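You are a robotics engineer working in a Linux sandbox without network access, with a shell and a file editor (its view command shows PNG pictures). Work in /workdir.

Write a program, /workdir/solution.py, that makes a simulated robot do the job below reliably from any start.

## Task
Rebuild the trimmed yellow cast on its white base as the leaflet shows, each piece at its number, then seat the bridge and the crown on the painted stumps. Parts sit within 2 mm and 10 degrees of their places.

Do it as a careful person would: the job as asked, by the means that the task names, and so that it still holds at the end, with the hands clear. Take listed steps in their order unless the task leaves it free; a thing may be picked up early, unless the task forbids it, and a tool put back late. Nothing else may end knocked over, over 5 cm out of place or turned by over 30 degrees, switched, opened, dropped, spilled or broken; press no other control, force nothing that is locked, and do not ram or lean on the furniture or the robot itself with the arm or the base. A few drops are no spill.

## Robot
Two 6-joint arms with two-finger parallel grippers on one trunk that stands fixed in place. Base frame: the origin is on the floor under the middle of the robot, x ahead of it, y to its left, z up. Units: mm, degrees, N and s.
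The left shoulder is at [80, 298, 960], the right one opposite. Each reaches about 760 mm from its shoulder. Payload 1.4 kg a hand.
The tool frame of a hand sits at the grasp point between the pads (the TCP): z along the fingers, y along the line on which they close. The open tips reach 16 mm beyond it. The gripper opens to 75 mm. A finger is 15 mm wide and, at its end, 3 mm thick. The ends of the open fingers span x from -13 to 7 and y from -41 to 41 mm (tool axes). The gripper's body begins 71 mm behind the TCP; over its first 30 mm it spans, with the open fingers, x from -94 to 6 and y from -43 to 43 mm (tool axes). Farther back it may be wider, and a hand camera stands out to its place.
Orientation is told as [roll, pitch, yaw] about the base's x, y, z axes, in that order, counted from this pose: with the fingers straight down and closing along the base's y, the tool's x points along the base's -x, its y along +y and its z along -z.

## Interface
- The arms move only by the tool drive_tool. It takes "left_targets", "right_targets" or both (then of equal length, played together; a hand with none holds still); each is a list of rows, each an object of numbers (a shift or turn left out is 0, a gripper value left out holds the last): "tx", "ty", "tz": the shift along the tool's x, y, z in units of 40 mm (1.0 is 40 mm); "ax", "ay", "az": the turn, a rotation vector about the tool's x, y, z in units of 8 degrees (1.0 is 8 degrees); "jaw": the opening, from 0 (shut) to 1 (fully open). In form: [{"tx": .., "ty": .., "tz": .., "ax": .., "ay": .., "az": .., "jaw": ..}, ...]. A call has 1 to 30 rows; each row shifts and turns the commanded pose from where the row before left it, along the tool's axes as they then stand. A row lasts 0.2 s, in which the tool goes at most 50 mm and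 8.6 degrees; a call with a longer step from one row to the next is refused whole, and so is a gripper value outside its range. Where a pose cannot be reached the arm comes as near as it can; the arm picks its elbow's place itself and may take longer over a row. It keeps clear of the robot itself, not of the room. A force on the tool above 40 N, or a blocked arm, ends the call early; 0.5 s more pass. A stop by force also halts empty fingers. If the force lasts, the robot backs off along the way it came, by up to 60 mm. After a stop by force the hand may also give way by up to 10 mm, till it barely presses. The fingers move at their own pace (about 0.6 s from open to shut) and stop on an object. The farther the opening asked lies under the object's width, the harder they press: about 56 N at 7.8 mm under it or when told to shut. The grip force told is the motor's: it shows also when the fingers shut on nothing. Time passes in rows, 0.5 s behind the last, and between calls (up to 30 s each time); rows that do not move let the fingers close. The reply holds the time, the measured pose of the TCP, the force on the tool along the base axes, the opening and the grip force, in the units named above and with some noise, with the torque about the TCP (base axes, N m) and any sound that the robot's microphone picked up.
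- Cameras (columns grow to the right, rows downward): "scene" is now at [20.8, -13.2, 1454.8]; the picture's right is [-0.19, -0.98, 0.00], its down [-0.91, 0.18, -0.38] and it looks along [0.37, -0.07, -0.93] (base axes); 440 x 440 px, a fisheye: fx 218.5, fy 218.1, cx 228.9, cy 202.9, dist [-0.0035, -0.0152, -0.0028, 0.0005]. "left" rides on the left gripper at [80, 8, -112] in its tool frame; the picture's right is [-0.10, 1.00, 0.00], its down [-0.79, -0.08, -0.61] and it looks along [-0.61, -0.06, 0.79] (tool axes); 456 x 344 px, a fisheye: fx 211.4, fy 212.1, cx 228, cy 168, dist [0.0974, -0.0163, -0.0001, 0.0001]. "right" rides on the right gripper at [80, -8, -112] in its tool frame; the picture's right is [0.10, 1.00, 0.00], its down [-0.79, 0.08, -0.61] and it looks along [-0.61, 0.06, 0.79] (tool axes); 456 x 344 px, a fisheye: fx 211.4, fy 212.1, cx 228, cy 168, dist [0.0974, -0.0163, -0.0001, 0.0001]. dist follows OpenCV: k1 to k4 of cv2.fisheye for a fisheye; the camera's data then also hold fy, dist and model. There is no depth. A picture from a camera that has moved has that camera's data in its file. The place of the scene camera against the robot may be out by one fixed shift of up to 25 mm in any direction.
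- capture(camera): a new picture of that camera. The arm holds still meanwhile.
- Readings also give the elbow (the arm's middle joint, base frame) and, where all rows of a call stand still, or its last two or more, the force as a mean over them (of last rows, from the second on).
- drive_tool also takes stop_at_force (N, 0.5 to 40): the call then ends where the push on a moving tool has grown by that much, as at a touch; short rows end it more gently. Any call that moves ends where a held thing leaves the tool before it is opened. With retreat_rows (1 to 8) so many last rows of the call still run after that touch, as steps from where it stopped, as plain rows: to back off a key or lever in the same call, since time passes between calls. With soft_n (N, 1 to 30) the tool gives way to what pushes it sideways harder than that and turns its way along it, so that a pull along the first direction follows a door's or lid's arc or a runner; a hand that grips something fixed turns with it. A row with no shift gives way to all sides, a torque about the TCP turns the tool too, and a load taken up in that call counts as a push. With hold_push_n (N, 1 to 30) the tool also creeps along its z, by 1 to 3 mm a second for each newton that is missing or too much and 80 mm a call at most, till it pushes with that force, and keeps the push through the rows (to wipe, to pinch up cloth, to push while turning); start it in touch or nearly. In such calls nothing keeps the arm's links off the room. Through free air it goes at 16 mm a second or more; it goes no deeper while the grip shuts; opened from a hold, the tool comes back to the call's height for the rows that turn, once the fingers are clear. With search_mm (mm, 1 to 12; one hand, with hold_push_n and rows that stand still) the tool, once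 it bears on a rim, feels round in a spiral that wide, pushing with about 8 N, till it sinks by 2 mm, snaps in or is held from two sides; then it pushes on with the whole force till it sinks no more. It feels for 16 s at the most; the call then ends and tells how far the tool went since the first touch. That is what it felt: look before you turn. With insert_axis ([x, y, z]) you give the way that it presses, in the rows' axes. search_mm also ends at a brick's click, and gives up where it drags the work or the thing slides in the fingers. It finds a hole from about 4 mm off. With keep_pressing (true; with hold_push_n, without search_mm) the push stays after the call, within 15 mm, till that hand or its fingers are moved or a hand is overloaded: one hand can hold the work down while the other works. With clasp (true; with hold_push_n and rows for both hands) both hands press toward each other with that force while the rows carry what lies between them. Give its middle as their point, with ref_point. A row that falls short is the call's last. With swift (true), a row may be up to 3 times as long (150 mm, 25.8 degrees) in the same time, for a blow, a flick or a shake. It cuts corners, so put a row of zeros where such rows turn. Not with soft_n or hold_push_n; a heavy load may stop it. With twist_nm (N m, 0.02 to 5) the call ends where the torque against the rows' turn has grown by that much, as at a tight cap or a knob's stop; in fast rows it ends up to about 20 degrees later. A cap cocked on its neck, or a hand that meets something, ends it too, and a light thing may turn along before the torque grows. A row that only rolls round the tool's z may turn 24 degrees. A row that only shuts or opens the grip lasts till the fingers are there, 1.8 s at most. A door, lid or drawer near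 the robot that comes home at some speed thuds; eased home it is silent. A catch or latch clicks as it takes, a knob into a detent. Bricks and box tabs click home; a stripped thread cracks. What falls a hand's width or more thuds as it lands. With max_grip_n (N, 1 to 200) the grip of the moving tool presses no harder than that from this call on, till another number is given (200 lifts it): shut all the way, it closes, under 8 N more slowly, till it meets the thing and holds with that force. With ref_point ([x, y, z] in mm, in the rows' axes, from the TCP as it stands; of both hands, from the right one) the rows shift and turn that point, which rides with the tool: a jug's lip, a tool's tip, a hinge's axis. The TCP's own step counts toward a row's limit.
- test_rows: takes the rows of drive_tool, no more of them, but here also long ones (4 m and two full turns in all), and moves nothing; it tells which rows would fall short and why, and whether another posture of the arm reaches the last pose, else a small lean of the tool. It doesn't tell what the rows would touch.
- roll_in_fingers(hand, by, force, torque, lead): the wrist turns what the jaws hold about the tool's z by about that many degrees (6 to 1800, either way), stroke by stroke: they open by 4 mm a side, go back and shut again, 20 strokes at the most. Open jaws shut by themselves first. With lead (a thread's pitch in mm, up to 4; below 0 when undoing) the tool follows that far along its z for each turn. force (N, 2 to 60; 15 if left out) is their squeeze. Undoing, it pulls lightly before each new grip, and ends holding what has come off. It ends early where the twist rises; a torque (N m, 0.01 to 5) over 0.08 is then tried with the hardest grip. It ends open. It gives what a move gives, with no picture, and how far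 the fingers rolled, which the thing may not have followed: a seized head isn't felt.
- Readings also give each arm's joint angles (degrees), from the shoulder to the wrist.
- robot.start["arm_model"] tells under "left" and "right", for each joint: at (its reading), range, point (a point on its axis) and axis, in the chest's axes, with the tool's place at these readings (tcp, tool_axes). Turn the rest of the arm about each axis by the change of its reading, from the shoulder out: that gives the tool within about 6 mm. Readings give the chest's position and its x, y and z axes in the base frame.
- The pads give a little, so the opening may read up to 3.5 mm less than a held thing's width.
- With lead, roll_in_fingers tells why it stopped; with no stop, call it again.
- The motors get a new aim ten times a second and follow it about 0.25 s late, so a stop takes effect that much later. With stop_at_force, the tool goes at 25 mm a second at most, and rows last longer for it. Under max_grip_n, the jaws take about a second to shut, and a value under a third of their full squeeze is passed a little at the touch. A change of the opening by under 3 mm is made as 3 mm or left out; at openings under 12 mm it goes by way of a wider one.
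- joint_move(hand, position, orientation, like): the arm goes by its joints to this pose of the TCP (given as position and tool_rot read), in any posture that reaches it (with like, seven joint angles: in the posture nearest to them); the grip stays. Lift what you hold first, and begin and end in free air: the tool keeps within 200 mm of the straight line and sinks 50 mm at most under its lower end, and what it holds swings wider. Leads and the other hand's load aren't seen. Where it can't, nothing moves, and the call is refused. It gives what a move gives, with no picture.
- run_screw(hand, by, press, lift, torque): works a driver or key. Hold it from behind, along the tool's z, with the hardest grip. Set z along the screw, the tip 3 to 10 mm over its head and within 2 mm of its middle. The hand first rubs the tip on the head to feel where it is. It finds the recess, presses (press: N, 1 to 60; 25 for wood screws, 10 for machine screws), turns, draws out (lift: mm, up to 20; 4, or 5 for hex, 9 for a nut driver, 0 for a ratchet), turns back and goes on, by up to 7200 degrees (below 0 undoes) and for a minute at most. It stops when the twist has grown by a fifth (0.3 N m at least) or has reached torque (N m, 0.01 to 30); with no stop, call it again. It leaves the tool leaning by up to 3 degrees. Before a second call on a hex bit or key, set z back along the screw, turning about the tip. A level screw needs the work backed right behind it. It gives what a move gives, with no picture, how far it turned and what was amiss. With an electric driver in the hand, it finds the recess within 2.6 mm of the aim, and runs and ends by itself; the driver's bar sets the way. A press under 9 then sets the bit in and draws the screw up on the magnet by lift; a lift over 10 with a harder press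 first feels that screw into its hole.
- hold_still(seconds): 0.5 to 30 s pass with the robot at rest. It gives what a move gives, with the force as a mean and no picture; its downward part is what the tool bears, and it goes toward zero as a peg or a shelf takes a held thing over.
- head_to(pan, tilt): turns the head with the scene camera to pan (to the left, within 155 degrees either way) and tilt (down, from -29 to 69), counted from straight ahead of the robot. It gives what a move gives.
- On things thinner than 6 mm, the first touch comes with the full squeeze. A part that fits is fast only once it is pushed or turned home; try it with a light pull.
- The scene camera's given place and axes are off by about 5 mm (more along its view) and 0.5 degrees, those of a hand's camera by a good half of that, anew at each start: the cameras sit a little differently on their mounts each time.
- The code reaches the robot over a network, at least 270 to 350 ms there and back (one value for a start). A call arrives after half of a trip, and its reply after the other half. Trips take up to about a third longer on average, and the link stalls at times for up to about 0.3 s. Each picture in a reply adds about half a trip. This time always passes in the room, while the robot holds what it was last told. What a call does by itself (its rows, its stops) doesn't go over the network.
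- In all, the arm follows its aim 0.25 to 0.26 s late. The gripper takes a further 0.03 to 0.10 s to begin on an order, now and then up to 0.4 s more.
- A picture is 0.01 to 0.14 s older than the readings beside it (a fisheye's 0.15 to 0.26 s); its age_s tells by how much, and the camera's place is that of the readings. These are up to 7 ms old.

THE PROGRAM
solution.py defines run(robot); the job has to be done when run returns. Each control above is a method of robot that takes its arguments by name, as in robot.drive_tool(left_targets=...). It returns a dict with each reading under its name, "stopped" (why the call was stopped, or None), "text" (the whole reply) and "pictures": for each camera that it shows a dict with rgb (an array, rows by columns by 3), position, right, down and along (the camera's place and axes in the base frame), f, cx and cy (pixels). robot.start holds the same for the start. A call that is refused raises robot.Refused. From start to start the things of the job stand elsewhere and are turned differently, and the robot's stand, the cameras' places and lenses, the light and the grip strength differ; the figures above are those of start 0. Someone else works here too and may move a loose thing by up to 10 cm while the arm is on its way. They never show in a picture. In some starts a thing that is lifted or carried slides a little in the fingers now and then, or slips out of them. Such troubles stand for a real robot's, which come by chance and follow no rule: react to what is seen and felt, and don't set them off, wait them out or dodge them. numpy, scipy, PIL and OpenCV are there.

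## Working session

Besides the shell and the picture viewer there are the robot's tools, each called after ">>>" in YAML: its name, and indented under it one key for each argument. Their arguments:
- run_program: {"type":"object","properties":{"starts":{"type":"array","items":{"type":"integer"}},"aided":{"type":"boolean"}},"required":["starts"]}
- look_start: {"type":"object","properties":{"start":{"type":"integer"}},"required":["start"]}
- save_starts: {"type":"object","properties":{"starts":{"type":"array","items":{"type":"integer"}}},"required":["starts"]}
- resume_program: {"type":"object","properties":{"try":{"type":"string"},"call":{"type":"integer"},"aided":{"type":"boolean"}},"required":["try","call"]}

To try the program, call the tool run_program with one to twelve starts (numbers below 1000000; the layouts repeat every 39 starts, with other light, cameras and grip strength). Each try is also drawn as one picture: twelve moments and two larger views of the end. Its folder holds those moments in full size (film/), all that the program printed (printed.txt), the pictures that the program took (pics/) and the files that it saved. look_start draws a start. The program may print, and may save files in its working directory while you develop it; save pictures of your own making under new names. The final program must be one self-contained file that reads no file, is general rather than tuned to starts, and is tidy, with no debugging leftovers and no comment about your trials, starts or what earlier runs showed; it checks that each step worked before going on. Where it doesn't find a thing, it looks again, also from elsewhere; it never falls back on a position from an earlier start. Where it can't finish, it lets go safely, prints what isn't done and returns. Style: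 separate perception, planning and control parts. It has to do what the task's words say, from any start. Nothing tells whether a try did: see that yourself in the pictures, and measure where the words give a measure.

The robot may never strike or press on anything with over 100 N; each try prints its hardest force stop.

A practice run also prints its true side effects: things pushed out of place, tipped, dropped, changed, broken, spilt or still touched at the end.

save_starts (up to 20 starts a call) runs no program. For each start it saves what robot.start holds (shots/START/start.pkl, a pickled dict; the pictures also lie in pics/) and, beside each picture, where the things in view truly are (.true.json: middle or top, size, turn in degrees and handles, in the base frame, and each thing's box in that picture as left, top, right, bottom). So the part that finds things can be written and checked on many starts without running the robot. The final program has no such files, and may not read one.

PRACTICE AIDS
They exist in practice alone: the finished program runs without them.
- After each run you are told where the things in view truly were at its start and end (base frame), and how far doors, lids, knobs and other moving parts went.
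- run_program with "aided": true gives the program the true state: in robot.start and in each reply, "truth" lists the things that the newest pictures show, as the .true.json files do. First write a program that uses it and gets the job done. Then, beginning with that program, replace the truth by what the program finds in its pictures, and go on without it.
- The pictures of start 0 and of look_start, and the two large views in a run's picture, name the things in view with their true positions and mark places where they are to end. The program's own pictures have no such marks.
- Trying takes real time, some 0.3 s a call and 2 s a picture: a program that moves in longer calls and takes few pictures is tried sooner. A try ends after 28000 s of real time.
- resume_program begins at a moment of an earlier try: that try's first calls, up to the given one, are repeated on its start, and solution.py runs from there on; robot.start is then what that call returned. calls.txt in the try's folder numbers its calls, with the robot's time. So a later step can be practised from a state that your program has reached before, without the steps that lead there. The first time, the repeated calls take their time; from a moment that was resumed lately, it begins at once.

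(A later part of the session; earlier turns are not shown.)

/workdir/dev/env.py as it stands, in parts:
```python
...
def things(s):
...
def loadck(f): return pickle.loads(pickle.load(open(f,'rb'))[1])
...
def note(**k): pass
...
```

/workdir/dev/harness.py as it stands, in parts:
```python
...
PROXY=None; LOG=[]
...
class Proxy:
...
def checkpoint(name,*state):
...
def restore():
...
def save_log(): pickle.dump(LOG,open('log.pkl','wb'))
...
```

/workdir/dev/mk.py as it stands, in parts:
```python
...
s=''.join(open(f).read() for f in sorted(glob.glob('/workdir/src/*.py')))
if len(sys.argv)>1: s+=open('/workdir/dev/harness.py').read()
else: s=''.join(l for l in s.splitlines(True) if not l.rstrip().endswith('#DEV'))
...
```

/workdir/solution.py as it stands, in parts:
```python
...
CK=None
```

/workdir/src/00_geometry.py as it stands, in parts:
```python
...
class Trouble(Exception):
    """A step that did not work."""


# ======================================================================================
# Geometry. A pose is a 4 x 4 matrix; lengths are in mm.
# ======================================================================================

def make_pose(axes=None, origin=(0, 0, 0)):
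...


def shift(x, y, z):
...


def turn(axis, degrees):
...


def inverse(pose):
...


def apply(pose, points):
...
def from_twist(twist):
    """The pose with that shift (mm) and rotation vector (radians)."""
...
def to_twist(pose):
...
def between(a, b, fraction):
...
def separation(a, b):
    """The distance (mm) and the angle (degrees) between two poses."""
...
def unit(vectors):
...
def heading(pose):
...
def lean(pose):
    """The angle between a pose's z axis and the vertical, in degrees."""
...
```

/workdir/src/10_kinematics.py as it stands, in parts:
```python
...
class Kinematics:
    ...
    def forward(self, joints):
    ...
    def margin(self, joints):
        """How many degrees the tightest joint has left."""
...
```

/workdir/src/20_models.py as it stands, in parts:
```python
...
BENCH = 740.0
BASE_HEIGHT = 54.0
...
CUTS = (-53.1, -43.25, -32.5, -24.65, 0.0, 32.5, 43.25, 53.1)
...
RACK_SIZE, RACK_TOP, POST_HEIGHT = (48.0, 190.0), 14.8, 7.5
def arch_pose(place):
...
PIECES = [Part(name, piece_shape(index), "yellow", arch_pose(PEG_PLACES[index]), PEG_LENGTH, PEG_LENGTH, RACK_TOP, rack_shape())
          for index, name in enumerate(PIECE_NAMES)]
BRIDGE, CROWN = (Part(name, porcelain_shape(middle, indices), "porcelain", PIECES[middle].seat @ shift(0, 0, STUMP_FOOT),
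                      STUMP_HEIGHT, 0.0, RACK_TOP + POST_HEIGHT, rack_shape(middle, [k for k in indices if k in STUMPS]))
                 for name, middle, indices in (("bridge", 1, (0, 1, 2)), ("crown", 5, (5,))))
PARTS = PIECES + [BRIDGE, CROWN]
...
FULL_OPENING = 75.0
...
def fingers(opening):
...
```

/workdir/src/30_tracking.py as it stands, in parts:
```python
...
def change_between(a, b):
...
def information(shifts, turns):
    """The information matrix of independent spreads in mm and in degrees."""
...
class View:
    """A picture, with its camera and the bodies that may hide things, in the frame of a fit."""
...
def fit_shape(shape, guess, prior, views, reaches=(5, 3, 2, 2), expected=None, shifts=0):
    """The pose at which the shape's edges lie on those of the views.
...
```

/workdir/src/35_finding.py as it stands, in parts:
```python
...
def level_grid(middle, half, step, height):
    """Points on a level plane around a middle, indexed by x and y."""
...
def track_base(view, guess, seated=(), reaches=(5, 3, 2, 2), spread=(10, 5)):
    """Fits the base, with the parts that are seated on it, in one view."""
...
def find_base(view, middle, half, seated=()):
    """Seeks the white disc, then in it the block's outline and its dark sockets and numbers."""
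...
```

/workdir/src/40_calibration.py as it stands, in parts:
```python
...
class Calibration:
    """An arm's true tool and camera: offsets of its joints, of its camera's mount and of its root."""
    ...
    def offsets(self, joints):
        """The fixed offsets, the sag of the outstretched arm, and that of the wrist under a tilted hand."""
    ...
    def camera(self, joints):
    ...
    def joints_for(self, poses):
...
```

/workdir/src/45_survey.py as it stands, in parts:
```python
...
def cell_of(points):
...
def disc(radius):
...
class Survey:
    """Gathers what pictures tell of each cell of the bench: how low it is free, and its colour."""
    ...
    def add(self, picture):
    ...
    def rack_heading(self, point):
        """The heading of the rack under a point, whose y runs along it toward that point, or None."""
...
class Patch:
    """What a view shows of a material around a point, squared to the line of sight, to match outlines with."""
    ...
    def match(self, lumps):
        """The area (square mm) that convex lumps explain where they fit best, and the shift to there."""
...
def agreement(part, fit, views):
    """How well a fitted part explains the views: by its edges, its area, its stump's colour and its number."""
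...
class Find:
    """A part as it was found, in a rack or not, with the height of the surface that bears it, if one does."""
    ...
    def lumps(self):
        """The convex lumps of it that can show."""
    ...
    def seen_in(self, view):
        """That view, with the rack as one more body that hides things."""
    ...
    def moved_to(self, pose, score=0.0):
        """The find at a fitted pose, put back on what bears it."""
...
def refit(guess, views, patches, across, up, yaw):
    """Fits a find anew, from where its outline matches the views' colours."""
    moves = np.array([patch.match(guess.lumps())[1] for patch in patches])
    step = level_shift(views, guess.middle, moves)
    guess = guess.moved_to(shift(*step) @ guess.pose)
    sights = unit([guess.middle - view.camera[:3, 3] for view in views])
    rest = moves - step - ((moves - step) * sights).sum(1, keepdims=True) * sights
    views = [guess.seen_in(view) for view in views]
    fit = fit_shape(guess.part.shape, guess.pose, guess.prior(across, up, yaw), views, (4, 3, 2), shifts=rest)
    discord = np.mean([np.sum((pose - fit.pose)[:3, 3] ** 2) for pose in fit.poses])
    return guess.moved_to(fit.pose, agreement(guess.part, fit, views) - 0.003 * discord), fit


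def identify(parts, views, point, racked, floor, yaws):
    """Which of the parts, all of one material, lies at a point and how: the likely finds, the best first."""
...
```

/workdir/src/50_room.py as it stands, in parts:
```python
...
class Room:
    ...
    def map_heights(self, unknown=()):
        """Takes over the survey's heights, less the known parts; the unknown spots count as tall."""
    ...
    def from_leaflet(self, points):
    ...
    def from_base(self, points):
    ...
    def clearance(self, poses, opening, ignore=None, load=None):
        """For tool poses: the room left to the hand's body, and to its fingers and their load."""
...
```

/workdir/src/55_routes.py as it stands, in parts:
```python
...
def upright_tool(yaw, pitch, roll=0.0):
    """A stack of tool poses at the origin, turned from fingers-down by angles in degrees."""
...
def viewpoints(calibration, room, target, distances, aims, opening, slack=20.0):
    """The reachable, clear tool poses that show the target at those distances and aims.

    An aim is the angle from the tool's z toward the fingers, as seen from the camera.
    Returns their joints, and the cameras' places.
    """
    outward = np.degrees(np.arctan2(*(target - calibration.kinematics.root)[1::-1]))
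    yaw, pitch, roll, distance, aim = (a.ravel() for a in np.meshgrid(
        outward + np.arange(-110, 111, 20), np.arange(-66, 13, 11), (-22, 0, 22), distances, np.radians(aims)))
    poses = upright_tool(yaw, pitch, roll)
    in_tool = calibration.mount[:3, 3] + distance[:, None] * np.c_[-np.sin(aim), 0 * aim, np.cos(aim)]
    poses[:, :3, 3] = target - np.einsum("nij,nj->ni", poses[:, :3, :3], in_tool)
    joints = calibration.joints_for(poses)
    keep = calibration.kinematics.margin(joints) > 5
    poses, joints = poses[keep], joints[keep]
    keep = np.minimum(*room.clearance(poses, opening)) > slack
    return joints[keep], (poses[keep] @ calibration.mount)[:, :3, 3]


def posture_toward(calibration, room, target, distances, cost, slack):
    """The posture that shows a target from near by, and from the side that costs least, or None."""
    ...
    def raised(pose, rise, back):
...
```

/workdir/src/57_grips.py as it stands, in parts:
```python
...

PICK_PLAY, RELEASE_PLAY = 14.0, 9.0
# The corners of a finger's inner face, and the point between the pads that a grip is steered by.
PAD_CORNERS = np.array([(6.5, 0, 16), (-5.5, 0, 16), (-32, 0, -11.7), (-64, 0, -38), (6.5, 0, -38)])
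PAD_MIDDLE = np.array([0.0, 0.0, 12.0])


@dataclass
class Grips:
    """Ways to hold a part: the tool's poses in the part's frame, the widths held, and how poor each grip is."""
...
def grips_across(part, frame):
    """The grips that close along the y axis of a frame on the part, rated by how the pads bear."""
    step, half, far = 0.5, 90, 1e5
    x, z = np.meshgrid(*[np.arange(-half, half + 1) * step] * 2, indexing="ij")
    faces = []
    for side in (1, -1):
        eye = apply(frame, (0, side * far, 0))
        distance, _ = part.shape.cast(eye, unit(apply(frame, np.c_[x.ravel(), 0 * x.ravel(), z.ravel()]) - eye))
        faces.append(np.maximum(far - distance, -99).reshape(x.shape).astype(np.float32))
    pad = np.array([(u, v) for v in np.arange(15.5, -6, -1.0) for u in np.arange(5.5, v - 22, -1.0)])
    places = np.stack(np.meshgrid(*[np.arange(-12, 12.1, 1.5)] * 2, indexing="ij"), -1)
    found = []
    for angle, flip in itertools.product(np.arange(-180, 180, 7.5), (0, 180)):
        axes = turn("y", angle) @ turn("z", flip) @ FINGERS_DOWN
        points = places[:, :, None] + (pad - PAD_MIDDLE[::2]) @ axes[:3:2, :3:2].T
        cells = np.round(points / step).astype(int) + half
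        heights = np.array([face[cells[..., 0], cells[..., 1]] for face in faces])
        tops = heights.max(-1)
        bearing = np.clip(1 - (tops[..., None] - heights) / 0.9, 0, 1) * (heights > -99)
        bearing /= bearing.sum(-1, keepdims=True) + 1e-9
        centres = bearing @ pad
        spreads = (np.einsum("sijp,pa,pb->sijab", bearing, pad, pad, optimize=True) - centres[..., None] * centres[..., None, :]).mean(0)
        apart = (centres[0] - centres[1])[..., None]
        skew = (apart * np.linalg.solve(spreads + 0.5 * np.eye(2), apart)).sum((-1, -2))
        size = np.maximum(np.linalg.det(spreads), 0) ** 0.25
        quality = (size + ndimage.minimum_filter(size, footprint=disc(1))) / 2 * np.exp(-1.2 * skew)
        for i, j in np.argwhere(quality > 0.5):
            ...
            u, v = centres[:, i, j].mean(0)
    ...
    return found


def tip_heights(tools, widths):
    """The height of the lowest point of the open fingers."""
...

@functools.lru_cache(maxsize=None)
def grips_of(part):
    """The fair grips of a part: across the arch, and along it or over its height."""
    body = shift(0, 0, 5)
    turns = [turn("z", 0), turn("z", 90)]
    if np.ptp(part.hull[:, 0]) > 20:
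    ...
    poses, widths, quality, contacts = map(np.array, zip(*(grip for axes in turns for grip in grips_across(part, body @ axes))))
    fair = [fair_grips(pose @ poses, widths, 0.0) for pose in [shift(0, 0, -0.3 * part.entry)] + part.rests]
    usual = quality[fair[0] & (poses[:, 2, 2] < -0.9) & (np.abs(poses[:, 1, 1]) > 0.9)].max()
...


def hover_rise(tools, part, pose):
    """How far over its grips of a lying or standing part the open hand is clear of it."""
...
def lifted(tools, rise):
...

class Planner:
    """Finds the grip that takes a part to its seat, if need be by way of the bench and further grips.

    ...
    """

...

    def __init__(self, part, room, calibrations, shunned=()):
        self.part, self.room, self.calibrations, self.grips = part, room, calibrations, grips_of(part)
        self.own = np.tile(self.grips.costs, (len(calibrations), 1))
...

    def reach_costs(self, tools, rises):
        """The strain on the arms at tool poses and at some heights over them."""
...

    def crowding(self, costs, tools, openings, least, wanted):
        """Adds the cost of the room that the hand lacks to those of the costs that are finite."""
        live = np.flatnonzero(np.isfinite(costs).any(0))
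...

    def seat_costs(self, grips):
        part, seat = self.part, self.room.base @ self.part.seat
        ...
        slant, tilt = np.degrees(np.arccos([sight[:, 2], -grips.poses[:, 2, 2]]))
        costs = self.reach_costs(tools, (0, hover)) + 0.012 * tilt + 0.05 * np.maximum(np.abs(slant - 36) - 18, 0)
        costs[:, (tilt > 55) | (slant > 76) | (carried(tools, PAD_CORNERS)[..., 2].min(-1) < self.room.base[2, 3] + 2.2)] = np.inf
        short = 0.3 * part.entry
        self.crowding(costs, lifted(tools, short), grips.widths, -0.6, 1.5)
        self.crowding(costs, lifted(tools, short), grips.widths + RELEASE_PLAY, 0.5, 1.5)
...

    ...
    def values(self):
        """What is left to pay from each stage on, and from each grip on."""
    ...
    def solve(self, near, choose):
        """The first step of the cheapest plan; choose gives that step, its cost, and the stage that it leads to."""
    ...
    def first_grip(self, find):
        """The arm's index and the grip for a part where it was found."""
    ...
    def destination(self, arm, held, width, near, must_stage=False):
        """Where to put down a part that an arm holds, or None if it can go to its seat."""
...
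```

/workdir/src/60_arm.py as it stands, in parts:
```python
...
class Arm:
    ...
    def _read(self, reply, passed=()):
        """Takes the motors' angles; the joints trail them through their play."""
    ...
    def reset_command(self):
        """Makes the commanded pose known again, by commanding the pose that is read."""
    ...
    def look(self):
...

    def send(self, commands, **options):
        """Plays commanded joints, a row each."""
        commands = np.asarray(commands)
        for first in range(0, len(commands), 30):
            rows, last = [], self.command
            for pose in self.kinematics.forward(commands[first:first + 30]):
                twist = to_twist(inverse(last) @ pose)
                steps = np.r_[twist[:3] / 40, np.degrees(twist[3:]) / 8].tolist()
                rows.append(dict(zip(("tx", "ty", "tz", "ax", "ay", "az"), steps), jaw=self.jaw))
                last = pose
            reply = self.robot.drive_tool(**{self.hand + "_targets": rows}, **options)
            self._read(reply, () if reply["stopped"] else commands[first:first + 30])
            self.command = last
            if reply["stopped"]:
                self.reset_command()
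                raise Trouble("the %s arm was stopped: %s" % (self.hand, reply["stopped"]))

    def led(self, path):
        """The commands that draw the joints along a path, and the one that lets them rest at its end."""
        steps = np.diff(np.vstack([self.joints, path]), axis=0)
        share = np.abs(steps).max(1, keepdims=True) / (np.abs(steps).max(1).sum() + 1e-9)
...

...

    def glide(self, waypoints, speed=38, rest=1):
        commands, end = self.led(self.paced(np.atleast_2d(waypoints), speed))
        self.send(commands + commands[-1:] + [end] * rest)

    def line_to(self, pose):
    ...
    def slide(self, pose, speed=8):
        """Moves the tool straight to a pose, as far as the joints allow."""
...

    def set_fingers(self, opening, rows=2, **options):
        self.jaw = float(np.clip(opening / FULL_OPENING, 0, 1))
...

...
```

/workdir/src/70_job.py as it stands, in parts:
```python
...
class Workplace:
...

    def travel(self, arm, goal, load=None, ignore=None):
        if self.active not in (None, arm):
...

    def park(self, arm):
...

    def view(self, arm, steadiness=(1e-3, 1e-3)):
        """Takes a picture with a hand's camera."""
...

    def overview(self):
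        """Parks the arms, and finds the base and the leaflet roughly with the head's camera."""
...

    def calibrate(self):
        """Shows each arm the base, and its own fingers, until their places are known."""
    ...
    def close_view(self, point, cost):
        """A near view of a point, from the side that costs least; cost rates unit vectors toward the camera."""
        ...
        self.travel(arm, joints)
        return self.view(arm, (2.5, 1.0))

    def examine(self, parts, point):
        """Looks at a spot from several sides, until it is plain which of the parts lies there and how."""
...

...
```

```bash
cd /workdir && python - <<'E'
s=open('src/57_grips.py').read()
s=s.replace("np.arange(-12, 12.1, 1.5)","np.arange(-10, 10.1, 1.0)")
s=s.replace("pad = np.array([(u, v) for v in np.arange(15.5, -6, -1.0) for u in np.arange(5.5, v - 22, -1.0)])","pad = np.array([(u, v) for v in np.arange(15.5, -4, -1.2) for u in np.arange(5.7, v - 21.7, -1.2)])")
s=s.replace("ndimage.minimum_filter(size, footprint=disc(1))","ndimage.minimum_filter(size, 3)")
s=s.replace("[shift(0, 0, -0.3 * part.entry)]","[shift(0, 0, -0.27 * part.entry)]")
open('src/57_grips.py','w').write(s)

s=open('src/55_routes.py').read()
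s=s.replace('''    keep = calibration.kinematics.margin(joints) > 5
''','''    keep = (calibration.kinematics.margin(joints) > 5) & (poses[:, 2, 3] > BENCH + 54)
''')
open('src/55_routes.py','w').write(s)

s=open('src/60_arm.py').read()
a=s.index('    def send(self'); b=s.index('    def led(self')
s=s[:a]+'''    def send(self, commands, **options):
        """Plays commanded joints, a row each, or more where the step is too long."""
        poses = [self.command]
        for pose in self.kinematics.forward(np.asarray(commands)):
            count = int(np.max(np.divide(separation(poses[-1], pose), (48, 8.2)))) + 1
            poses += [between(poses[-1], pose, (k + 1) / count) for k in range(count)]
        for first in range(0, len(poses) - 1, 30):
            batch, rows = poses[first:first + 31], []
            for last, pose in zip(batch, batch[1:]):
                twist = to_twist(inverse(last) @ pose)
                steps = np.r_[twist[:3] / 40, np.degrees(twist[3:]) / 8].tolist()
                rows.append(dict(zip(("tx", "ty", "tz", "ax", "ay", "az"), steps), jaw=self.jaw))
            reply = self.robot.drive_tool(**{self.hand + "_targets": rows}, **options)
            self._read(reply, () if reply["stopped"] else self.kinematics.solve(np.array(batch)))
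            self.command = batch[-1]
            if reply["stopped"]:
                self.reset_command()
                raise Trouble("the %s arm was stopped: %s" % (self.hand, reply["stopped"]))

'''+s[b:]
a=s.index('    def set_fingers'); 
s=s[:a]+'''    def rise(self, height, speed=7):
        self.slide(shift(0, 0, height) @ self.tool, speed)

    def relax(self):
        self.send([self.relaxed])

    def lower(self, pose):
        """Lowers the tool gently to about a pose, until it bears on something. Returns whether it does."""
        self.slide(shift(0, 0, -2) @ pose, 4)
        while self.tool[2, 3] > pose[2, 3] - 12:
            height = self.tool[2, 3]
            self.slide(make_pose(pose[:3, :3], (*pose[:2, 3], height - 5)), 4)
            note(kind='lower',z=height-pose[2,3],moved=height-self.tool[2,3]) #DEV
            if height - self.tool[2, 3] < 1.8:
                return True
        return False

    def set_fingers(self, opening, rows=3, **options):
        self.jaw = float(np.clip(opening / FULL_OPENING, 0, 1))
        self.send([self.relaxed] * rows, **options)

    def jacobian(self, point):
        return self.kinematics.jacobian(self.joints + self.calibration.offsets(self.joints), point)

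    def load(self, force, point):
        """What to add to a command so that a point of the tool pushes down with a force (N)."""
        return np.degrees(np.degrees(self.jacobian(point)[2]) / 1000 * -force / self.STIFFNESS)

    def miss(self, pose, point):
        """The shift (mm) and the turn (degrees) that a point of the tool lacks to be at a pose."""
        change = change_between(self.tool @ shift(*point), pose @ shift(*point))
        return np.r_[change[:3], np.degrees(change[3:])]

    def small_step(self, change, point, weights, moving=(0, 0, 0, 0, 0, 0)):
        """The joints' step that best gives a point of the tool a small shift (mm) and turn (degrees).

        A joint either sticks or slips by some tenths of a degree, so only those move that help,
        besides those that are moving anyway. The first joint has too much play to be of use.
        """
        jacobian, wanted = np.asarray(weights)[:, None] * self.jacobian(point), np.asarray(weights) * change
        best = (np.inf, np.zeros(6))
        for chosen in itertools.product((False,), *[(False, True)] * 5):
            chosen = np.logical_or(chosen, moving)
            columns, step = jacobian[:, chosen], np.zeros(6)
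            step[chosen] = np.linalg.solve(columns.T @ columns + 0.05 * np.eye(chosen.sum()), columns.T @ wanted)
            doubt = np.hypot(0.7 * self.SCATTER, np.maximum(self.LEAST_STEP - np.abs(step), 0)) * (chosen & ~np.array(moving, bool))
            spread = jacobian * doubt * np.array([1, 1, 0 if any(moving) else 1, 1, 1, 1])[:, None]
            cost = ((wanted - jacobian @ step) ** 2).sum() + (spread ** 2).sum()
            if cost < best[0]:
                best = (cost, step)
        return best[1]

    def stepped(self, step):
        """The commands that draw the joints by a small step, and that let them rest there."""
        way = np.sign(step)
        rest = np.where(way == 0, self.motors, self.joints + step + self.PLAY * way) - self.SAG
        return rest + self.LAG * way, rest

    def nudge(self, change, point, weights):
        """One small step toward a shift and a turn of a point of the tool."""
        drawn, rest = self.stepped(self.small_step(change, point, weights))
        self.send([(self.relaxed + drawn) / 2] + [drawn] * 3 + [rest])

    def peck(self, change, point, bearing):
        """Moves a point of the tool over a surface and sets it down with a light push; the shoulder does the lifting."""
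        shoulder = np.eye(6)[1]
        step = self.small_step(change, point, (1, 1, 3, 0.25, 0.25, 0.25), shoulder)
        up = shoulder / self.jacobian(point)[2, 1]
        lead = np.sign(up) * self.LAG
        drawn, rest = self.stepped(step * (1 - shoulder))
        landing = rest + step * shoulder - lead
        rows = [self.relaxed + 2 * up + lead] * 2 if bearing else []
        high = step * shoulder + 2 * up + lead if bearing else 0
        self.send(rows + [drawn + high] * 2 + [rest + high] + [landing - 1.5 * up] * 2
                  + [landing + self.load(force, point) for force in (1.5, 3, 3, 3)])

    def press(self, force, point, shake=1.0):
        """Pushes down at a point of the tool, and shakes the wrist a little so that nothing jams."""
        pushing = self.relaxed + self.load(force, point)
        sways = [(0, 0, 0, *shake * size * np.array([np.cos(a), np.sin(a), np.cos(2 * a)]))
                 for a, size in zip(np.arange(8) * np.pi / 2, (1, 1, 1, 1, 0.7, 0.7, 0.4, 0.4))]
        self.send([(self.relaxed + pushing) / 2, pushing] + [pushing + sway for sway in sways] + [pushing])
'''
s=s.replace('''    def glide(self, waypoints, speed=38, rest=1):
''','''    def glide(self, waypoints, speed=38, rest=1):
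        if np.abs(self.kinematics.solve(self.command) - self.motors).max() > 7:
            self.reset_command()
''')
open('src/60_arm.py','w').write(s)

s=open('src/70_job.py').read()
s=s.replace("def travel(self, arm, goal, load=None, ignore=None):","def travel(self, arm, goal, load=None):")
a=s.index('    def view(self'); b=s.index('    def overview')
s=s[:a]+'''    def view(self, arm, ignore=None, steadiness=(1e-3, 1e-3)):
        """Takes a picture with a hand's camera; the fingers and the loose parts, but for one, may hide things in it."""
        picture = arm.look()
        parts = [(part.shape, find.pose) for part, find in self.room.loose.items() if part is not ignore]
        return View(picture, picture.camera, [(fingers(arm.opening), arm.tool)] + parts, information(*steadiness))

'''+s[b:]
s=s.replace("return self.view(arm, (2.5, 1.0))","return self.view(arm, None, (2.5, 1.0))")
a=s.index('    def examine(self')
s=s[:a]+'''    def recognise(self, parts, views, point):
        """The likely finds at a point, on whatever may bear a part there."""
        survey, racks = self.room.survey, self.room.survey.racks()
        on_rack, near_rack = racks[cell_of(point)], cv2.dilate(np.uint8(racks), disc(5))[cell_of(point)]
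        bearers = [(True, BENCH + RACK_TOP), (False, BENCH), (False, BENCH + RACK_TOP)] if near_rack else [(False, BENCH)]
        if near_rack and not on_rack:
            bearers[:2] = bearers[1::-1]
        finds = []
        for racked, floor in bearers:
            along = survey.rack_heading(point) if racked else None
            yaws = range(0, 360, 12) if along is None else (along, along + 180)
            finds += [find for find in identify(parts, views, point, racked, floor, yaws)
                      if find.part is not CROWN or along is None or find.pose[:2, 0] @ turn("z", along)[:2, 0] > 0]
            if max((find.score for find in finds), default=0) > 1.0:
                break
        return sorted(finds, key=lambda find: -find.score)

    def examine(self, parts, point):
        """Looks at a spot from several sides, until it is plain which of the parts lies there and how."""
        views, finds = [], []
        for count in range(4):
            sides = [unit(view.camera[:3, 3] - point) for view in views]
            face = finds[0].pose[:3, 1] if finds and parts[0].material == "yellow" else None
            if face is not None and max(abs(face @ side) for side in sides) > 0.55:
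                face = None
            try:
                views.append(self.close_view(point, lambda d: np.abs(d[..., 2] - 0.65) + sum(np.maximum(d @ side - 0.4, 0) for side in sides)
                                             + (0 if face is None else 3 * np.maximum(0.7 - np.abs(d @ face), 0))))
            except Trouble:
                break
            finds = self.recognise(parts, views, point)
            note(kind='examine',views=[(np.uint8(np.clip(v.picture.rgb,0,255)),v.camera,v.picture.opening,v.others[0][1]) for v in views[-1:]],point=point,racked=bool(finds) and finds[0].racked,finds=[(f.part.name,f.pose,f.score) for f in finds],count=count,parts=[p.name for p in parts]) #DEV
            if not finds or finds[0].score < (0.75 if count else 0.55):
                break
            point = finds[0].middle
            rivals = [find.score for find in finds if find.part is not finds[0].part or separation(find.pose, finds[0].pose)[1] > 40]
            if count and (parts[0].material != "yellow" or finds[0].score - max(rivals, default=0) > 0.08):
                break
        for view in views:
            self.room.survey.add(view.picture)
        return finds[0] if finds and finds[0].score > 0.9 else None

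    def find_parts(self):
        """Keeps the finds that the survey bears out, and examines its other spots until no part is missing."""
        def explains(find, material, spot):
            reach = np.linalg.norm(apply(find.pose, find.part.hull)[:, :2] - spot[:2], axis=1).min()
            return reach < (14 if material == find.part.material else 20 * (material == "porcelain"))

        room = self.room
        spots = [(material, spot) for material in ("yellow", "porcelain") for spot in room.survey.spots(material)
                 if room.from_base(spot) > -2 and room.from_leaflet(spot) + room.leaflet_doubt > 8]
        note(kind='spots',spots=list(spots)) #DEV
        room.loose = {part: find for part, find in room.loose.items() if any(explains(find, *spot) for spot in spots if spot[0] == part.material)}
        while spots:
            missing = [part for part in PARTS if part not in room.loose and part not in room.seated]
            spots = [spot for spot in spots if not any(explains(find, *spot) for find in room.loose.values())
                     and any(part.material == spot[0] for part in missing)]
            room.map_heights([spot for _, spot in spots])
            if spots:
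                material, spot = spots.pop(0)
                find = self.examine([part for part in missing if part.material == material], spot)
                if find:
                    room.loose[find.part] = find
        room.map_heights()

    def find_cast(self):
        """Finds the base anew, near where it was."""
        room = self.room
        for half, distances in ((40, (150, 190)), (130, (230, 280)), (130, (190, 240))):
            for arm in sorted(self.arms, key=lambda arm: arm is not self.active):
                joints = posture_toward(arm.calibration, room, room.base[:3, 3], distances, lambda sides: -sides[..., 2], 35)
                if joints is not None:
                    self.travel(arm, joints)
                    view = self.view(arm)
                    fit = track_base(view, room.base, room.seated)
                    fit = fit if fit.support > 0.7 else find_base(view, room.base[:3, 3], half, room.seated)
                    if fit is not None:
                        room.base = shift(*fit.pose[:2, 3], BENCH + BASE_HEIGHT) @ turn("z", heading(fit.pose))
                        return
        raise Trouble("the base is not to be seen")

    def seek(self, part):
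        """Surveys the bench anew, from other sides, until a part is found."""
        for turns in ((40, -40), (0, 80, -80)):
            self.room.survey = Survey()
            self.find_cast()
            for turned in turns:
                self.survey(turned)
            self.find_parts()
            if part in self.room.loose:
                return self.room.loose[part]
            self.room.loose = {}
        raise Trouble("the %s is not to be found" % part.name)
'''
open('src/70_job.py','w').write(s)
E
cat > src/47_following.py <<'E'


# ======================================================================================
# Perception: following a part into the fingers and onto its seat.
# ======================================================================================

def in_frame(view, frame, more=()):
    """A view in another frame, with more bodies that may hide things."""
    bodies = [(shape, inverse(frame) @ pose) for shape, pose in list(view.others) + list(more)]
    return View(view.picture, inverse(frame) @ view.camera, bodies, view.steadiness)


def track_held(view, part, held):
    """Fits a held part in a view in the tool's frame. Returns the fit, and whether the part has slid."""
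    steady = fit_shape(part.shape, held, information((0.6, 0.4, 0.6), (1.5, 1.2, 2.0)), [view], (3, 2))
    patch, fits = Patch(view, part.material, apply(held, part.middle), 9), []
    for angle in (0,) if steady.support > 0.6 else (0, -12, 12, -26, 26, -42, 42):
        guess = shift(*PAD_MIDDLE) @ turn("y", angle) @ shift(*-PAD_MIDDLE) @ held
        move = patch.match(Find(part, guess).lumps())[1] * [1, 0, 1]
        fits.append(fit_shape(part.shape, shift(*move) @ guess, information((2.5, 0.7, 2.5), (3, 10, 4)), [view], (4, 3, 2),
                              shift(0, 0, 0) @ guess))
    free = max(fits, key=lambda fit: agreement(part, fit, [view]))
    slid = agreement(part, free, [view]) > agreement(part, steady, [view]) + 0.07
    note(kind='held',steady=(steady.support,agreement(part,steady,[view]),change_between(held,steady.pose)),free=(free.support,agreement(part,free,[view]),change_between(held,free.pose)),slid=slid) #DEV
    return (free if slid else steady), slid


def fit_seated(views, base, part, seated):
    """Fits a part where it should sit. Returns its pose in the frame of its seat, and how well that agrees."""
    others, local = [other for other in seated if other is not part], []
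    for view in views:
        fit = track_base(in_frame(view, np.eye(4), [(part.shape, base @ part.seat)]), base, others, (6, 4, 2, 2), (4, 1.5))
        if fit.support > 0.5:
            local.append(in_frame(view, fit.pose @ part.seat, [(cast_shape(tuple(others)), fit.pose)]))
            local[-1].steadiness = information(0.25, 0.3)
    if not local:
        raise Trouble("the base is not where it was")
    fits = [fit_shape(part.shape, shift(0, 0, height), information((1.0, 1.0, 2.0), 4), local, (4, 3, 2))
            for height in np.linspace(0, part.entry, 4)]
    scores = [agreement(part, fit, local) - 0.004 * fit.pose[2, 3] for fit in fits]
    return fits[np.argmax(scores)].pose, max(scores)
E
sed -i 's/^# The corners of a finger.s inner face.*$//; /^PAD_CORNERS = /d; /^PAD_MIDDLE = /d' src/57_grips.py
python - <<'E'
s=open('/workdir/src/57_grips.py').read().replace("14.0, 9.0\n\n\n\n","14.0, 9.0\n\n\n"); open('/workdir/src/57_grips.py','w').write(s)
s=open('/workdir/src/20_models.py').read()
s=s.replace('''

@functools.lru_cache(maxsize=None)
def fingers_shape''','''# The corners of a finger's inner face, and the point between the pads that a grip is steered by.
PAD_CORNERS = np.array([(6.5, 0, 16), (-5.5, 0, 16), (-32, 0, -11.7), (-64, 0, -38), (6.5, 0, -38)])
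PAD_MIDDLE = np.array([0.0, 0.0, 12.0])


@functools.lru_cache(maxsize=None)
def fingers_shape''')
open('/workdir/src/20_models.py','w').write(s)
s=open('/workdir/src/47_following.py').read().replace('''(4, 3, 2),
                              shift(0, 0, 0) @ guess))''','(4, 3, 2), guess))'); open('/workdir/src/47_following.py','w').write(s)
E
cat > src/75_handling.py <<'E'


# ======================================================================================
# Control: picking parts up, putting them down and seating them.
# ======================================================================================

@dataclass
class Hold:
    """A part in a hand: its pose in the tool's frame, and the opening that was read on it."""
    arm: Arm
    part: Part
    pose: np.ndarray
    opening: float

    @property
    def load(self):
        return apply(self.pose, self.part.hull)

    @property
    def foot(self):
        """The middle of the part's lower end, in the tool's frame."""
        return apply(self.pose, (0, 0, -self.part.foot))

    def tool_for(self, pose):
        return pose @ inverse(self.pose)


class Aim:
    """Where a hole may truly be against where it is seen, given the pecks that missed it."""

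    STEP = 0.25

    def __init__(self, window, doubt):
        self.places, self.window = level_grid((0, 0), 4, self.STEP, 0)[..., :2], window
        self.belief = np.exp(-0.5 * (self.places ** 2).sum(-1) / doubt ** 2)
        self.lead = np.zeros(2)

    @property
    def place(self):
        chances = ndimage.gaussian_filter(self.belief, 0.6 / self.STEP)
        return self.places[np.unravel_index(chances.argmax(), chances.shape)]

    def missed(self, landing):
        self.lead = np.clip(0.8 * self.lead + 0.35 * np.clip(self.place - landing, -2, 2), -2, 2)
        self.belief *= 1 - 0.75 * np.exp(-(np.linalg.norm(self.places - landing, axis=-1) / self.window) ** 4)


class Handler(Workplace):
    GRIP_FORCE = 25.0

    def __init__(self, robot):
        super().__init__(robot)
        self.hold = None

    def sight(self, arm, find, reach, doubt):
        """Looks at a loose part. Returns its find, and its pose as this very view has it."""
        view = self.view(arm, find.part)
        patch = Patch(find.seen_in(view), find.part.material, find.middle, reach)
        seen, fit = refit(find, [view], [patch], 4, doubt, 5)
        shot(arm, view, 'sight', [(find.part, fit.pose)], score=seen.score, support=fit.support, d=change_between(find.pose, fit.pose)) #DEV
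        if seen.score < 0.8:
            del self.room.loose[find.part]
            raise Trouble("the %s is not where it was" % find.part.name)
        self.room.loose[find.part] = seen
        return seen, fit.pose

    def feel_floor(self, arm, find, tool, opening):
        """Touches down beside a part with the open fingers, if there is room, to learn the height of what bears it."""
        if find.floor is not None:
            tool = lifted(tool, find.floor - tip_heights(tool, opening - PICK_PLAY))
            body, tips = self.room.clearance(lifted(tool, 4), opening, find.part)
            if body > 11 and tips > 1 and arm.kinematics.margin(arm.calibration.joints_for(tool)) > 2 and arm.lower(tool):
                return float(np.clip(tip_heights(arm.tool, opening - PICK_PLAY) - find.floor + 0.3, -8, 8))
        return None

    def pick(self, find, arm, grip):
        """Takes a part with a grip and lifts it clear."""
        part, opening = find.part, grip.widths + PICK_PLAY
        tool = find.pose @ grip.poses
        rise = hover_rise(tool, part, find.pose)
        arm.jaw = opening / FULL_OPENING
        self.travel(arm, arm.calibration.joints_for(lifted(tool, rise)))
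        arm.reset_command()
        planned, (find, pose) = find, self.sight(arm, find, 14, 2.5)
        if np.any(np.greater(separation(planned.pose, find.pose), (12, 15))):
            raise Trouble("the %s has been moved" % part.name)
        for _ in range(3):
            arm.slide(lifted(pose @ grip.poses, rise - 10))
            find, pose = self.sight(arm, find, 6, 2.0)
            if np.linalg.norm(arm.miss(pose @ grip.poses, PAD_MIDDLE)[:2]) < 2.5:
                break
        off = self.feel_floor(arm, find, pose @ grip.poses, opening)
        if off is not None:
            find, pose = self.sight(arm, find.raised(off), 6, 0.5)
        arm.slide(pose @ grip.poses, 5)
        for tries in range(6):
            find, pose = self.sight(arm, find, 5, 2.0 if off is None else 0.5)
            miss = arm.miss(pose @ grip.poses, PAD_MIDDLE)
            if np.abs(miss[:3] / (1.0, 1.0, 0.6)).max() < 1 + 0.15 * tries or tries == 5:
                break
            arm.nudge(miss, PAD_MIDDLE, (1, 1, 1.5, 0.4, 0.4, 0.4))
        if np.abs(miss[:3]).max() > 2.5:
            raise Trouble("the fingers do not get to the %s" % part.name)
        slip = to_twist(shift(*-PAD_MIDDLE) @ inverse(arm.tool) @ pose @ grip.poses @ shift(*PAD_MIDDLE)) * [1, 0, 1, 0, 1, 0]
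        held = shift(*PAD_MIDDLE) @ from_twist(slip) @ shift(*-PAD_MIDDLE) @ inverse(grip.poses)
        arm.set_fingers(0, 7, max_grip_n=self.GRIP_FORCE)
        say('pick', part.name, arm.hand, 'tilt', round(np.degrees(np.arcsin(tool[2, 0]))), 'off', off and round(off, 1), 'tries', tries, miss, 'w', round(grip.widths, 1), arm.opening, 'sc %.2f' % find.score) #DEV
        del self.room.loose[part]
        if not -4 < arm.opening - grip.widths < 1.5:
            self.room.loose[part] = find
            raise Trouble("the fingers do not hold the %s as meant" % part.name)
        self.hold = Hold(arm, part, held, arm.opening)
        arm.rise(13, 4)
        arm.rise(24 - 10 * (not find.racked))
        self.watch_hold(self.view(arm))

    def watch_hold(self, view, cast=None):
        """Checks the held part in a view. Returns its pose in the tool's frame."""
        hold = self.hold
        if hold.arm.opening < hold.opening - 3.5:
            raise Trouble("the %s has left the fingers" % hold.part.name)
        bodies = [] if cast is None else [(cast_shape(tuple(self.room.seated)), cast)]
        fit, slid = track_held(in_frame(view, hold.arm.tool, bodies), hold.part, hold.pose)
        shot(hold.arm, view, 'held', [(hold.part, hold.arm.tool @ fit.pose)], cast=cast, seated=list(self.room.seated), support=fit.support, d=change_between(hold.pose, fit.pose)) #DEV
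        if slid:
            say('slid', fmt(change_between(hold.pose, fit.pose))) #DEV
            hold.pose = fit.pose
        return fit.pose

    def let_go(self, play):
        """Opens the fingers by some play, and draws them up and away."""
        hold, self.hold = self.hold, None
        hold.arm.relax()
        hold.arm.set_fingers(hold.opening + 1 + play)
        hold.arm.rise(hover_rise(hold.arm.tool, hold.part, hold.arm.tool @ hold.pose))

    def put_down(self, pose):
        """Sets the held part down on the bench at a pose."""
        hold, arm = self.hold, self.hold.arm
        self.travel(arm, arm.calibration.joints_for(lifted(hold.tool_for(pose), 28)), hold.load)
        arm.reset_command()
        hold.pose = self.watch_hold(self.view(arm))
        arm.slide(lifted(hold.tool_for(pose), 7))
        for _ in range(3):
            miss = arm.miss(lifted(hold.tool_for(pose), 7), hold.foot)
            if np.linalg.norm(miss[3:5]) > 0.6:
                arm.nudge(miss, hold.foot, (0.05, 0.05, 0.2, 1, 1, 0.1))
        tool = hold.tool_for(pose)
        if not arm.lower(make_pose(tool[:3, :3], (*arm.tool[:2, 3], tool[2, 3]))):
            raise Trouble("the %s does not meet the bench" % hold.part.name)
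        find = Find(hold.part, pose).moved_to(arm.tool @ hold.pose)
        say('put', fmt(change_between(pose, arm.tool @ hold.pose))) #DEV
        self.let_go(PICK_PLAY - 2)
        self.room.loose[find.part] = find
        self.room.map_heights()
        self.sight(arm, find, 8, 2.5)

    def watch_seat(self, base):
        """Looks at the held part and the base. Returns the base's pose as this view has it, and the part's in the tool."""
        hold, view = self.hold, self.view(self.hold.arm)
        fit = track_base(in_frame(view, np.eye(4), [(hold.part.shape, hold.arm.tool @ hold.pose)]), base, self.room.seated, (7, 4, 2, 2), (3, 0.8))
        note(kind='base', support=fit.support, evidence=fit.evidence, d=change_between(base, fit.pose)) #DEV
        if fit.support < 0.5:
            shot(hold.arm, view, 'lost', [], cast=base, seated=list(self.room.seated), support=fit.support) #DEV
            raise BaseMoved("the base is not where it was")
        return fit.pose, self.watch_hold(view, fit.pose)

    def approach_seat(self):
        """Brings the held part to just over its seat, a little away from its neighbour."""
        hold, arm, part = self.hold, self.hold.arm, self.hold.part
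        aside = np.zeros(3)
        for index in np.flatnonzero([piece is part for piece in PIECES]):
            for other, cut, way in ((index - 1, index, 1), (index + 1, index + 1, -1)):
                if 0 <= other < len(PIECES) and PIECES[other] in self.room.seated:
                    aside += 3.5 * way * arch_pose(CUTS[cut])[:3, 0]

        def tool_at(base, height):
            return hold.tool_for(base @ shift(*aside) @ part.seat @ shift(0, 0, height))

        hover = Planner.SEAT_HOVER + part.foot - part.seat[2, 3]
        self.travel(arm, arm.calibration.joints_for(tool_at(self.room.base, hover)), hold.load)
        arm.reset_command()
        base, held = self.watch_seat(self.room.base)
        for height in (part.entry + 13, part.entry + 4):
            for _ in range(3):
                before = hold.pose
                arm.slide(tool_at(base, height) @ hold.pose @ inverse(held), 6)
                base, held = self.watch_seat(base)
                miss = arm.miss(tool_at(base, height) @ hold.pose @ inverse(held), hold.foot)
                if np.linalg.norm(miss[:2]) < 2.5 and np.linalg.norm(miss[3:]) < 2 and hold.pose is before:
                    break
        return base, held

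    def insert(self):
        """Pecks the held part into its seat and presses it home."""
        hold, arm, part = self.hold, self.hold.arm, self.hold.part
        base, held = self.approach_seat()
        aim, bearing, line = Aim(1.0 if part.foot else 0.7, 0.7), False, ''
        for _ in range(20):
            goal = base @ part.seat @ shift(*(aim.place + aim.lead), part.entry) @ inverse(held)
            arm.peck(arm.miss(goal, hold.foot), hold.foot, bearing)
            base, held = self.watch_seat(base)
            offset = inverse(base @ part.seat) @ arm.tool @ held
            foot, bearing = apply(offset, (0, 0, -part.foot)) + [0, 0, part.foot], True
            line += ' %s' % foot.round(1) #DEV
            if foot[2] < part.entry - 1.8 and np.linalg.norm(foot[:2]) < 3:
                for force in (6, 11, 16):
                    arm.press(force, hold.foot)
                    base, held = self.watch_seat(base)
                    foot = (inverse(base @ part.seat) @ arm.tool @ held)[:3, 3]
                    line += ' P%s' % foot.round(1) #DEV
                    if force > 6 and foot[2] < 1.0:
                        break
                if foot[2] < 0.5 * part.entry and np.linalg.norm(foot[:2]) < 2:
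                    say('in', line, fmt(to_twist(inverse(base @ part.seat) @ arm.tool @ held))[3:]) #DEV
                    self.room.base = shift(*base[:2, 3], BENCH + BASE_HEIGHT) @ turn("z", heading(base))
                    return self.let_go(RELEASE_PLAY - 1)
                arm.relax()
                arm.rise(part.entry + 3 - foot[2], 4)
                base, held = self.watch_seat(base)
                bearing = False
            else:
                aim.missed(foot[:2])
        say('out', line) #DEV
        raise Trouble("the %s does not go in" % part.name)

    def side_view(self, part, others=()):
        """A near, low view of a part's seat, from another side than the other views."""
        seat = self.room.base @ part.seat
        point = apply(seat, (0, 0, 4))
        sides = [unit(view.camera[:3, 3] - point) for view in others]
        return self.close_view(point, lambda d: 2 * np.abs(d[..., 2] - 0.5) + 0.7 * np.maximum(0.7 + d @ seat[:3, 1], 0)
                               + sum(2 * np.maximum(d @ side - 0.5, 0) for side in sides))

    def push_home(self, part):
        """Presses on top of a part in its seat with the shut fingers."""
        room, corners = self.room, part.shape.corners
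        top = np.r_[0, 0, corners[np.linalg.norm(corners[:, :2], axis=1) < 6, 2].max()]
        tools = upright_tool(*(a.ravel() for a in np.meshgrid(np.arange(0, 360, 15), np.arange(-40, 21, 8))))
        points = np.c_[np.clip(-40 * tools[:, 2, 0], -5, 6), np.zeros(len(tools)), np.full(len(tools), 16.0)]
        tools[:, :3, 3] = apply(room.base @ part.seat, top) - np.einsum("nij,nj->ni", tools[:, :3, :3], points)
        costs = reach_costs([arm.calibration for arm in self.arms], tools, (0, 25)) + 2 * (1 + tools[:, 2, 2])
        add_crowding(room, part, costs, tools, np.zeros(len(tools)), -0.5, 2.5)
        index, best = np.unravel_index(costs.argmin(), costs.shape)
        if not np.isfinite(costs[index, best]):
            raise Trouble("no hand can press on the %s" % part.name)
        arm, tool, base = self.arms[index], inverse(room.base) @ tools[best], room.base
        arm.jaw = 0.0
        self.travel(arm, arm.calibration.joints_for(lifted(base @ tool, 25)))
        arm.reset_command()
        for height in (12, 7):
            base = track_base(self.view(arm), base, set_in_order(room.seated + [part]), (7, 4, 2, 2), (3, 0.8)).pose
            arm.slide(lifted(base @ tool, height))
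        if arm.lower(base @ tool):
            arm.press(12, points[best], 0.6)
            arm.relax()
        arm.rise(25)

    def check_seat(self, part):
        """Makes sure that a part sits right, pressing it home if it is high; else it counts as loose again."""
        room, views = self.room, []
        for tries in range(4):
            views.append(self.side_view(part, views))
            offset, score = fit_seated(views, room.base, part, room.seated)
            shot(self.active, views[-1], 'check', [(part, room.base @ part.seat @ offset)], cast=room.base, seated=list(room.seated), score=score, d=to_twist(offset)) #DEV
            say('check', fmt(to_twist(offset)), round(score, 2)) #DEV
            distance, angle = separation(np.eye(4), offset)
            if score > 0.85 and distance < 1.2 and angle < 6:
                room.seated = set_in_order(room.seated + [part])
                return
            if len(views) > 1 and tries < 3:
                if score < 0.85 or offset[2, 3] > part.entry - 1 or angle > 15:
                    break
                self.push_home(part)
                views = []
        room.seated = [other for other in room.seated if other is not part]
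        if score > 0.85:
            room.loose[part] = Find(part, room.base @ part.seat @ offset, floor=None)
        raise Trouble("the %s does not sit right" % part.name)
E
cat > src/80_run.py <<'E'


# ======================================================================================
# The job.
# ======================================================================================

class Job(Handler):
    def get_ready(self):
        self.overview()
        self.calibrate()
        self.survey()
        self.find_parts()

    def recover(self, trouble):
        """Draws the working hand clear after a step that went wrong, with its part if it still has it."""
        arm, hold = self.active, self.hold
        if arm is not None:
            arm.reset_command()
            if hold is not None and arm.opening < hold.opening - 3.5:
                self.hold = None
            if self.hold is None and 3 < arm.opening < 45 and arm.jaw == 0:
                arm.set_fingers(arm.opening + RELEASE_PLAY)
            lowest = apply(arm.tool, PAD_CORNERS if self.hold is None else hold.load)[:, 2].min()
            floor = BENCH + (BASE_HEIGHT + 33 if self.room.from_base(arm.tool[:3, 3] * [1, 1, 0]) < 25 else 48)
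            if lowest < floor - 3:
                arm.rise(floor - lowest)
        if isinstance(trouble, BaseMoved):
            self.find_cast()
            self.room.map_heights()

    def place(self, part):
        """Takes a part to its seat, changing the grip on the way or beginning again as often as need be."""
        shunned, stuck = [], False
        for _ in range(10):
            try:
                find = None if self.hold else self.room.loose.get(part) or self.seek(part)
                planner = Planner(part, self.room, [arm.calibration for arm in self.arms], shunned)
                if find:
                    index, grip = planner.first_grip(find)
                    shunned.append((index, grip.poses))
                    self.pick(find, self.arms[index], grip)
                hold = self.hold
                stage = planner.destination(self.arms.index(hold.arm), hold.pose, hold.opening + 1, hold.arm.tool[:3, 3], stuck)
                if stage is None:
                    stuck = True
                    self.insert()
                    stuck = False
                    return self.check_seat(part)
                stuck = False
                self.put_down(stage)
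            except Trouble as trouble:
                print("Trouble:", trouble)
                stuck = stuck and self.hold is not None and not isinstance(trouble, BaseMoved)
                self.recover(trouble)
        raise Trouble("the %s could not be seated" % part.name)
E
python - <<'E'
s=open('/workdir/src/00_geometry.py').read()
s=s.replace('''    """A step that did not work."""
''','''    """A step that did not work."""


class BaseMoved(Trouble):
    """The base is not seen where it was."""
''');open('/workdir/src/00_geometry.py','w').write(s)
s=open('/workdir/src/47_following.py').read().replace('raise Trouble("the base is not','raise BaseMoved("the base is not'); open('/workdir/src/47_following.py','w').write(s)
s=open('/workdir/src/20_models.py').read()
s=s.replace('''@functools.lru_cache(maxsize=None)
def cast_shape''','''def set_in_order(parts):
    return [part for part in PARTS if part in parts]


@functools.lru_cache(maxsize=None)
def cast_shape''');open('/workdir/src/20_models.py','w').write(s)
s=open('/workdir/src/57_grips.py').read()
a=s.index('    def reach_costs'); b=s.index('    def seat_costs')
body=s[a:b]; s=s[:a]+s[b:]
body=''.join(l[4:] if l.startswith('    ') else l for l in body.splitlines(True))
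body=body.replace('def reach_costs(self, ','def reach_costs(calibrations, ').replace('self.calibrations','calibrations').replace('\ndef crowding(self, ','\n\ndef add_crowding(room, part, ').replace('self.room','room').replace('self.part','part')
s=s.replace('class Planner:',body+'\nclass Planner:').replace('self.reach_costs(','reach_costs(self.calibrations, ').replace('self.crowding(','add_crowding(self.room, self.part, ')
open('/workdir/src/57_grips.py','w').write(s)
s=open('/workdir/dev/harness.py').read()
s+='''
def fmt(c): return (np.asarray(c)*[1,1,1,57.3,57.3,57.3]).round(1)
def say(*a): print(PROXY.n,*[re.sub(r' +',' ',str(x)).replace('[ ','[').replace(' ]',']') for x in a])
import re
def shot(arm,view,what,parts,**k):
    p=view.picture; note(kind='shot',what=what,hand=arm.hand,rgb=cv2.imencode('.png',np.uint8(np.clip(p.rgb,0,255)))[1],camera=view.camera,opening=arm.opening,tool=arm.tool,joints=arm.joints,parts=parts,focal=p.focal,centre=p.centre,dist=p.distortion,truth=PROXY.last.get('truth'),**k)
'''
open('/workdir/dev/harness.py','w').write(s)
E
cat > dev/exp_run.py <<'E'
def run(robot):
    robot=Proxy(robot); t0=time.process_time()
    try:
        if CK: w,=restore()
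        else:
            w=Job(robot); w.get_ready(); checkpoint('0',w)
            say([(p.name[:5],round(float(f.score),2),round(lean(f.pose)),'R'*int(f.racked)) for p,f in w.room.loose.items()])
        for k,part in enumerate(PARTS):
            if part not in w.room.seated:
                w.place(part); checkpoint(str(k+1),w)
        w.park(w.active)
    except Exception: print(traceback.format_exc()[-900:])
    finally: save_log(); say('cpu',round(time.process_time()-t0))
E
python dev/mk.py dev/exp_run.py
cat > dev/t_plan.py <<'E'
exec(open('/workdir/dev/env.py').read())
w,=loadck('runs/021_start7/ck_survey.pkl'); room=w.room; th=things(7); cals=[Calibration(h) for h in('left','right')]
b=th['white cast base']; room.base=shift(*b['centre'][:2],794)@turn('z',b['yaw'])
for p in PIECES:
    t=th[p.name]; racked=t['foot_top_z'][0]>743
    rest=p.upright if t['tilt']<45 else [r for r in p.rests if abs(r[2,0])>.9][0]
    room.loose[p]=Find(p,shift(*t['centre'][:2],740+5*racked)@turn('z',t['yaw'])@rest,racked,740+14.8*racked)
room.loose[BRIDGE]=Find(BRIDGE,shift(481,68,762.3)@turn('z',-46),True,754.8); room.loose[CROWN]=Find(CROWN,shift(640,-87,762.3)@turn('z',-46),True,754.8)
room.map_heights()
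for p in PARTS:
    grips_of(p); f=room.loose[p]; t=time.time(); row=p.name
    try:
      for it in range(3):
        pl=Planner(p,room,cals); i,g=pl.first_grip(f); T=f.pose@g.poses; del room.loose[p]
        d=pl.destination(i,inverse(g.poses),g.widths,T[:3,3]); row+=' | arm%d tilt %d c%.1f'%(i,np.degrees(np.arcsin(T[2,0])),g.costs)
        if d is None: row+=' seat tilt %d'%np.degrees(np.arcsin(g.poses[2,0])); break
        row+=' stage %s lean %d tilt %d'%(d[:2,3].round(),lean(d),np.degrees(np.arcsin((d@g.poses)[2,0]))); f=room.loose[p]=Find(p,d)
    except Trouble as e: row+=str(e)
    room.seated.append(p); print(row,'%.1fs'%(time.time()-t))
E
python dev/t_plan.py
```

```text
2419 lines
red die | arm0 tilt -29 c0.2 seat tilt -29 0.1s
gap piece | arm0 tilt -37 c0.9 seat tilt -37 0.1s
blue die | arm1 tilt 0 c-0.1 stage [451. -75.] lean 0 tilt 0 | arm1 tilt -22 c0.7 seat tilt -22 0.5s
short front pieceno grip takes the short front piece to its seat 1.7s
long front pieceno grip takes the long front piece to its seat 1.5s
green die | arm1 tilt -29 c0.8 seat tilt -29 0.1s
molar piece | arm1 tilt -6 c0.3 stage [458. -82.] lean 90 tilt -6 | arm0 tilt -45 c0.7 stage [415.  87.] lean 0 tilt 45 | arm1 tilt -29 c0.6 seat tilt -29 3.5s
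bridgeno grip takes the bridge to its seat 2.1s
crown | arm1 tilt -37 c0.0 stage [451. -75.] lean 0 tilt -37 | arm1 tilt -22 c0.3 seat tilt -22 0.5s/workdir/src/57_grips.py:135: RuntimeWarning: invalid value encountered in arccos
  slant, tilt = np.degrees(np.arccos([sight[:, 2], -grips.poses[:, 2, 2]]))
```

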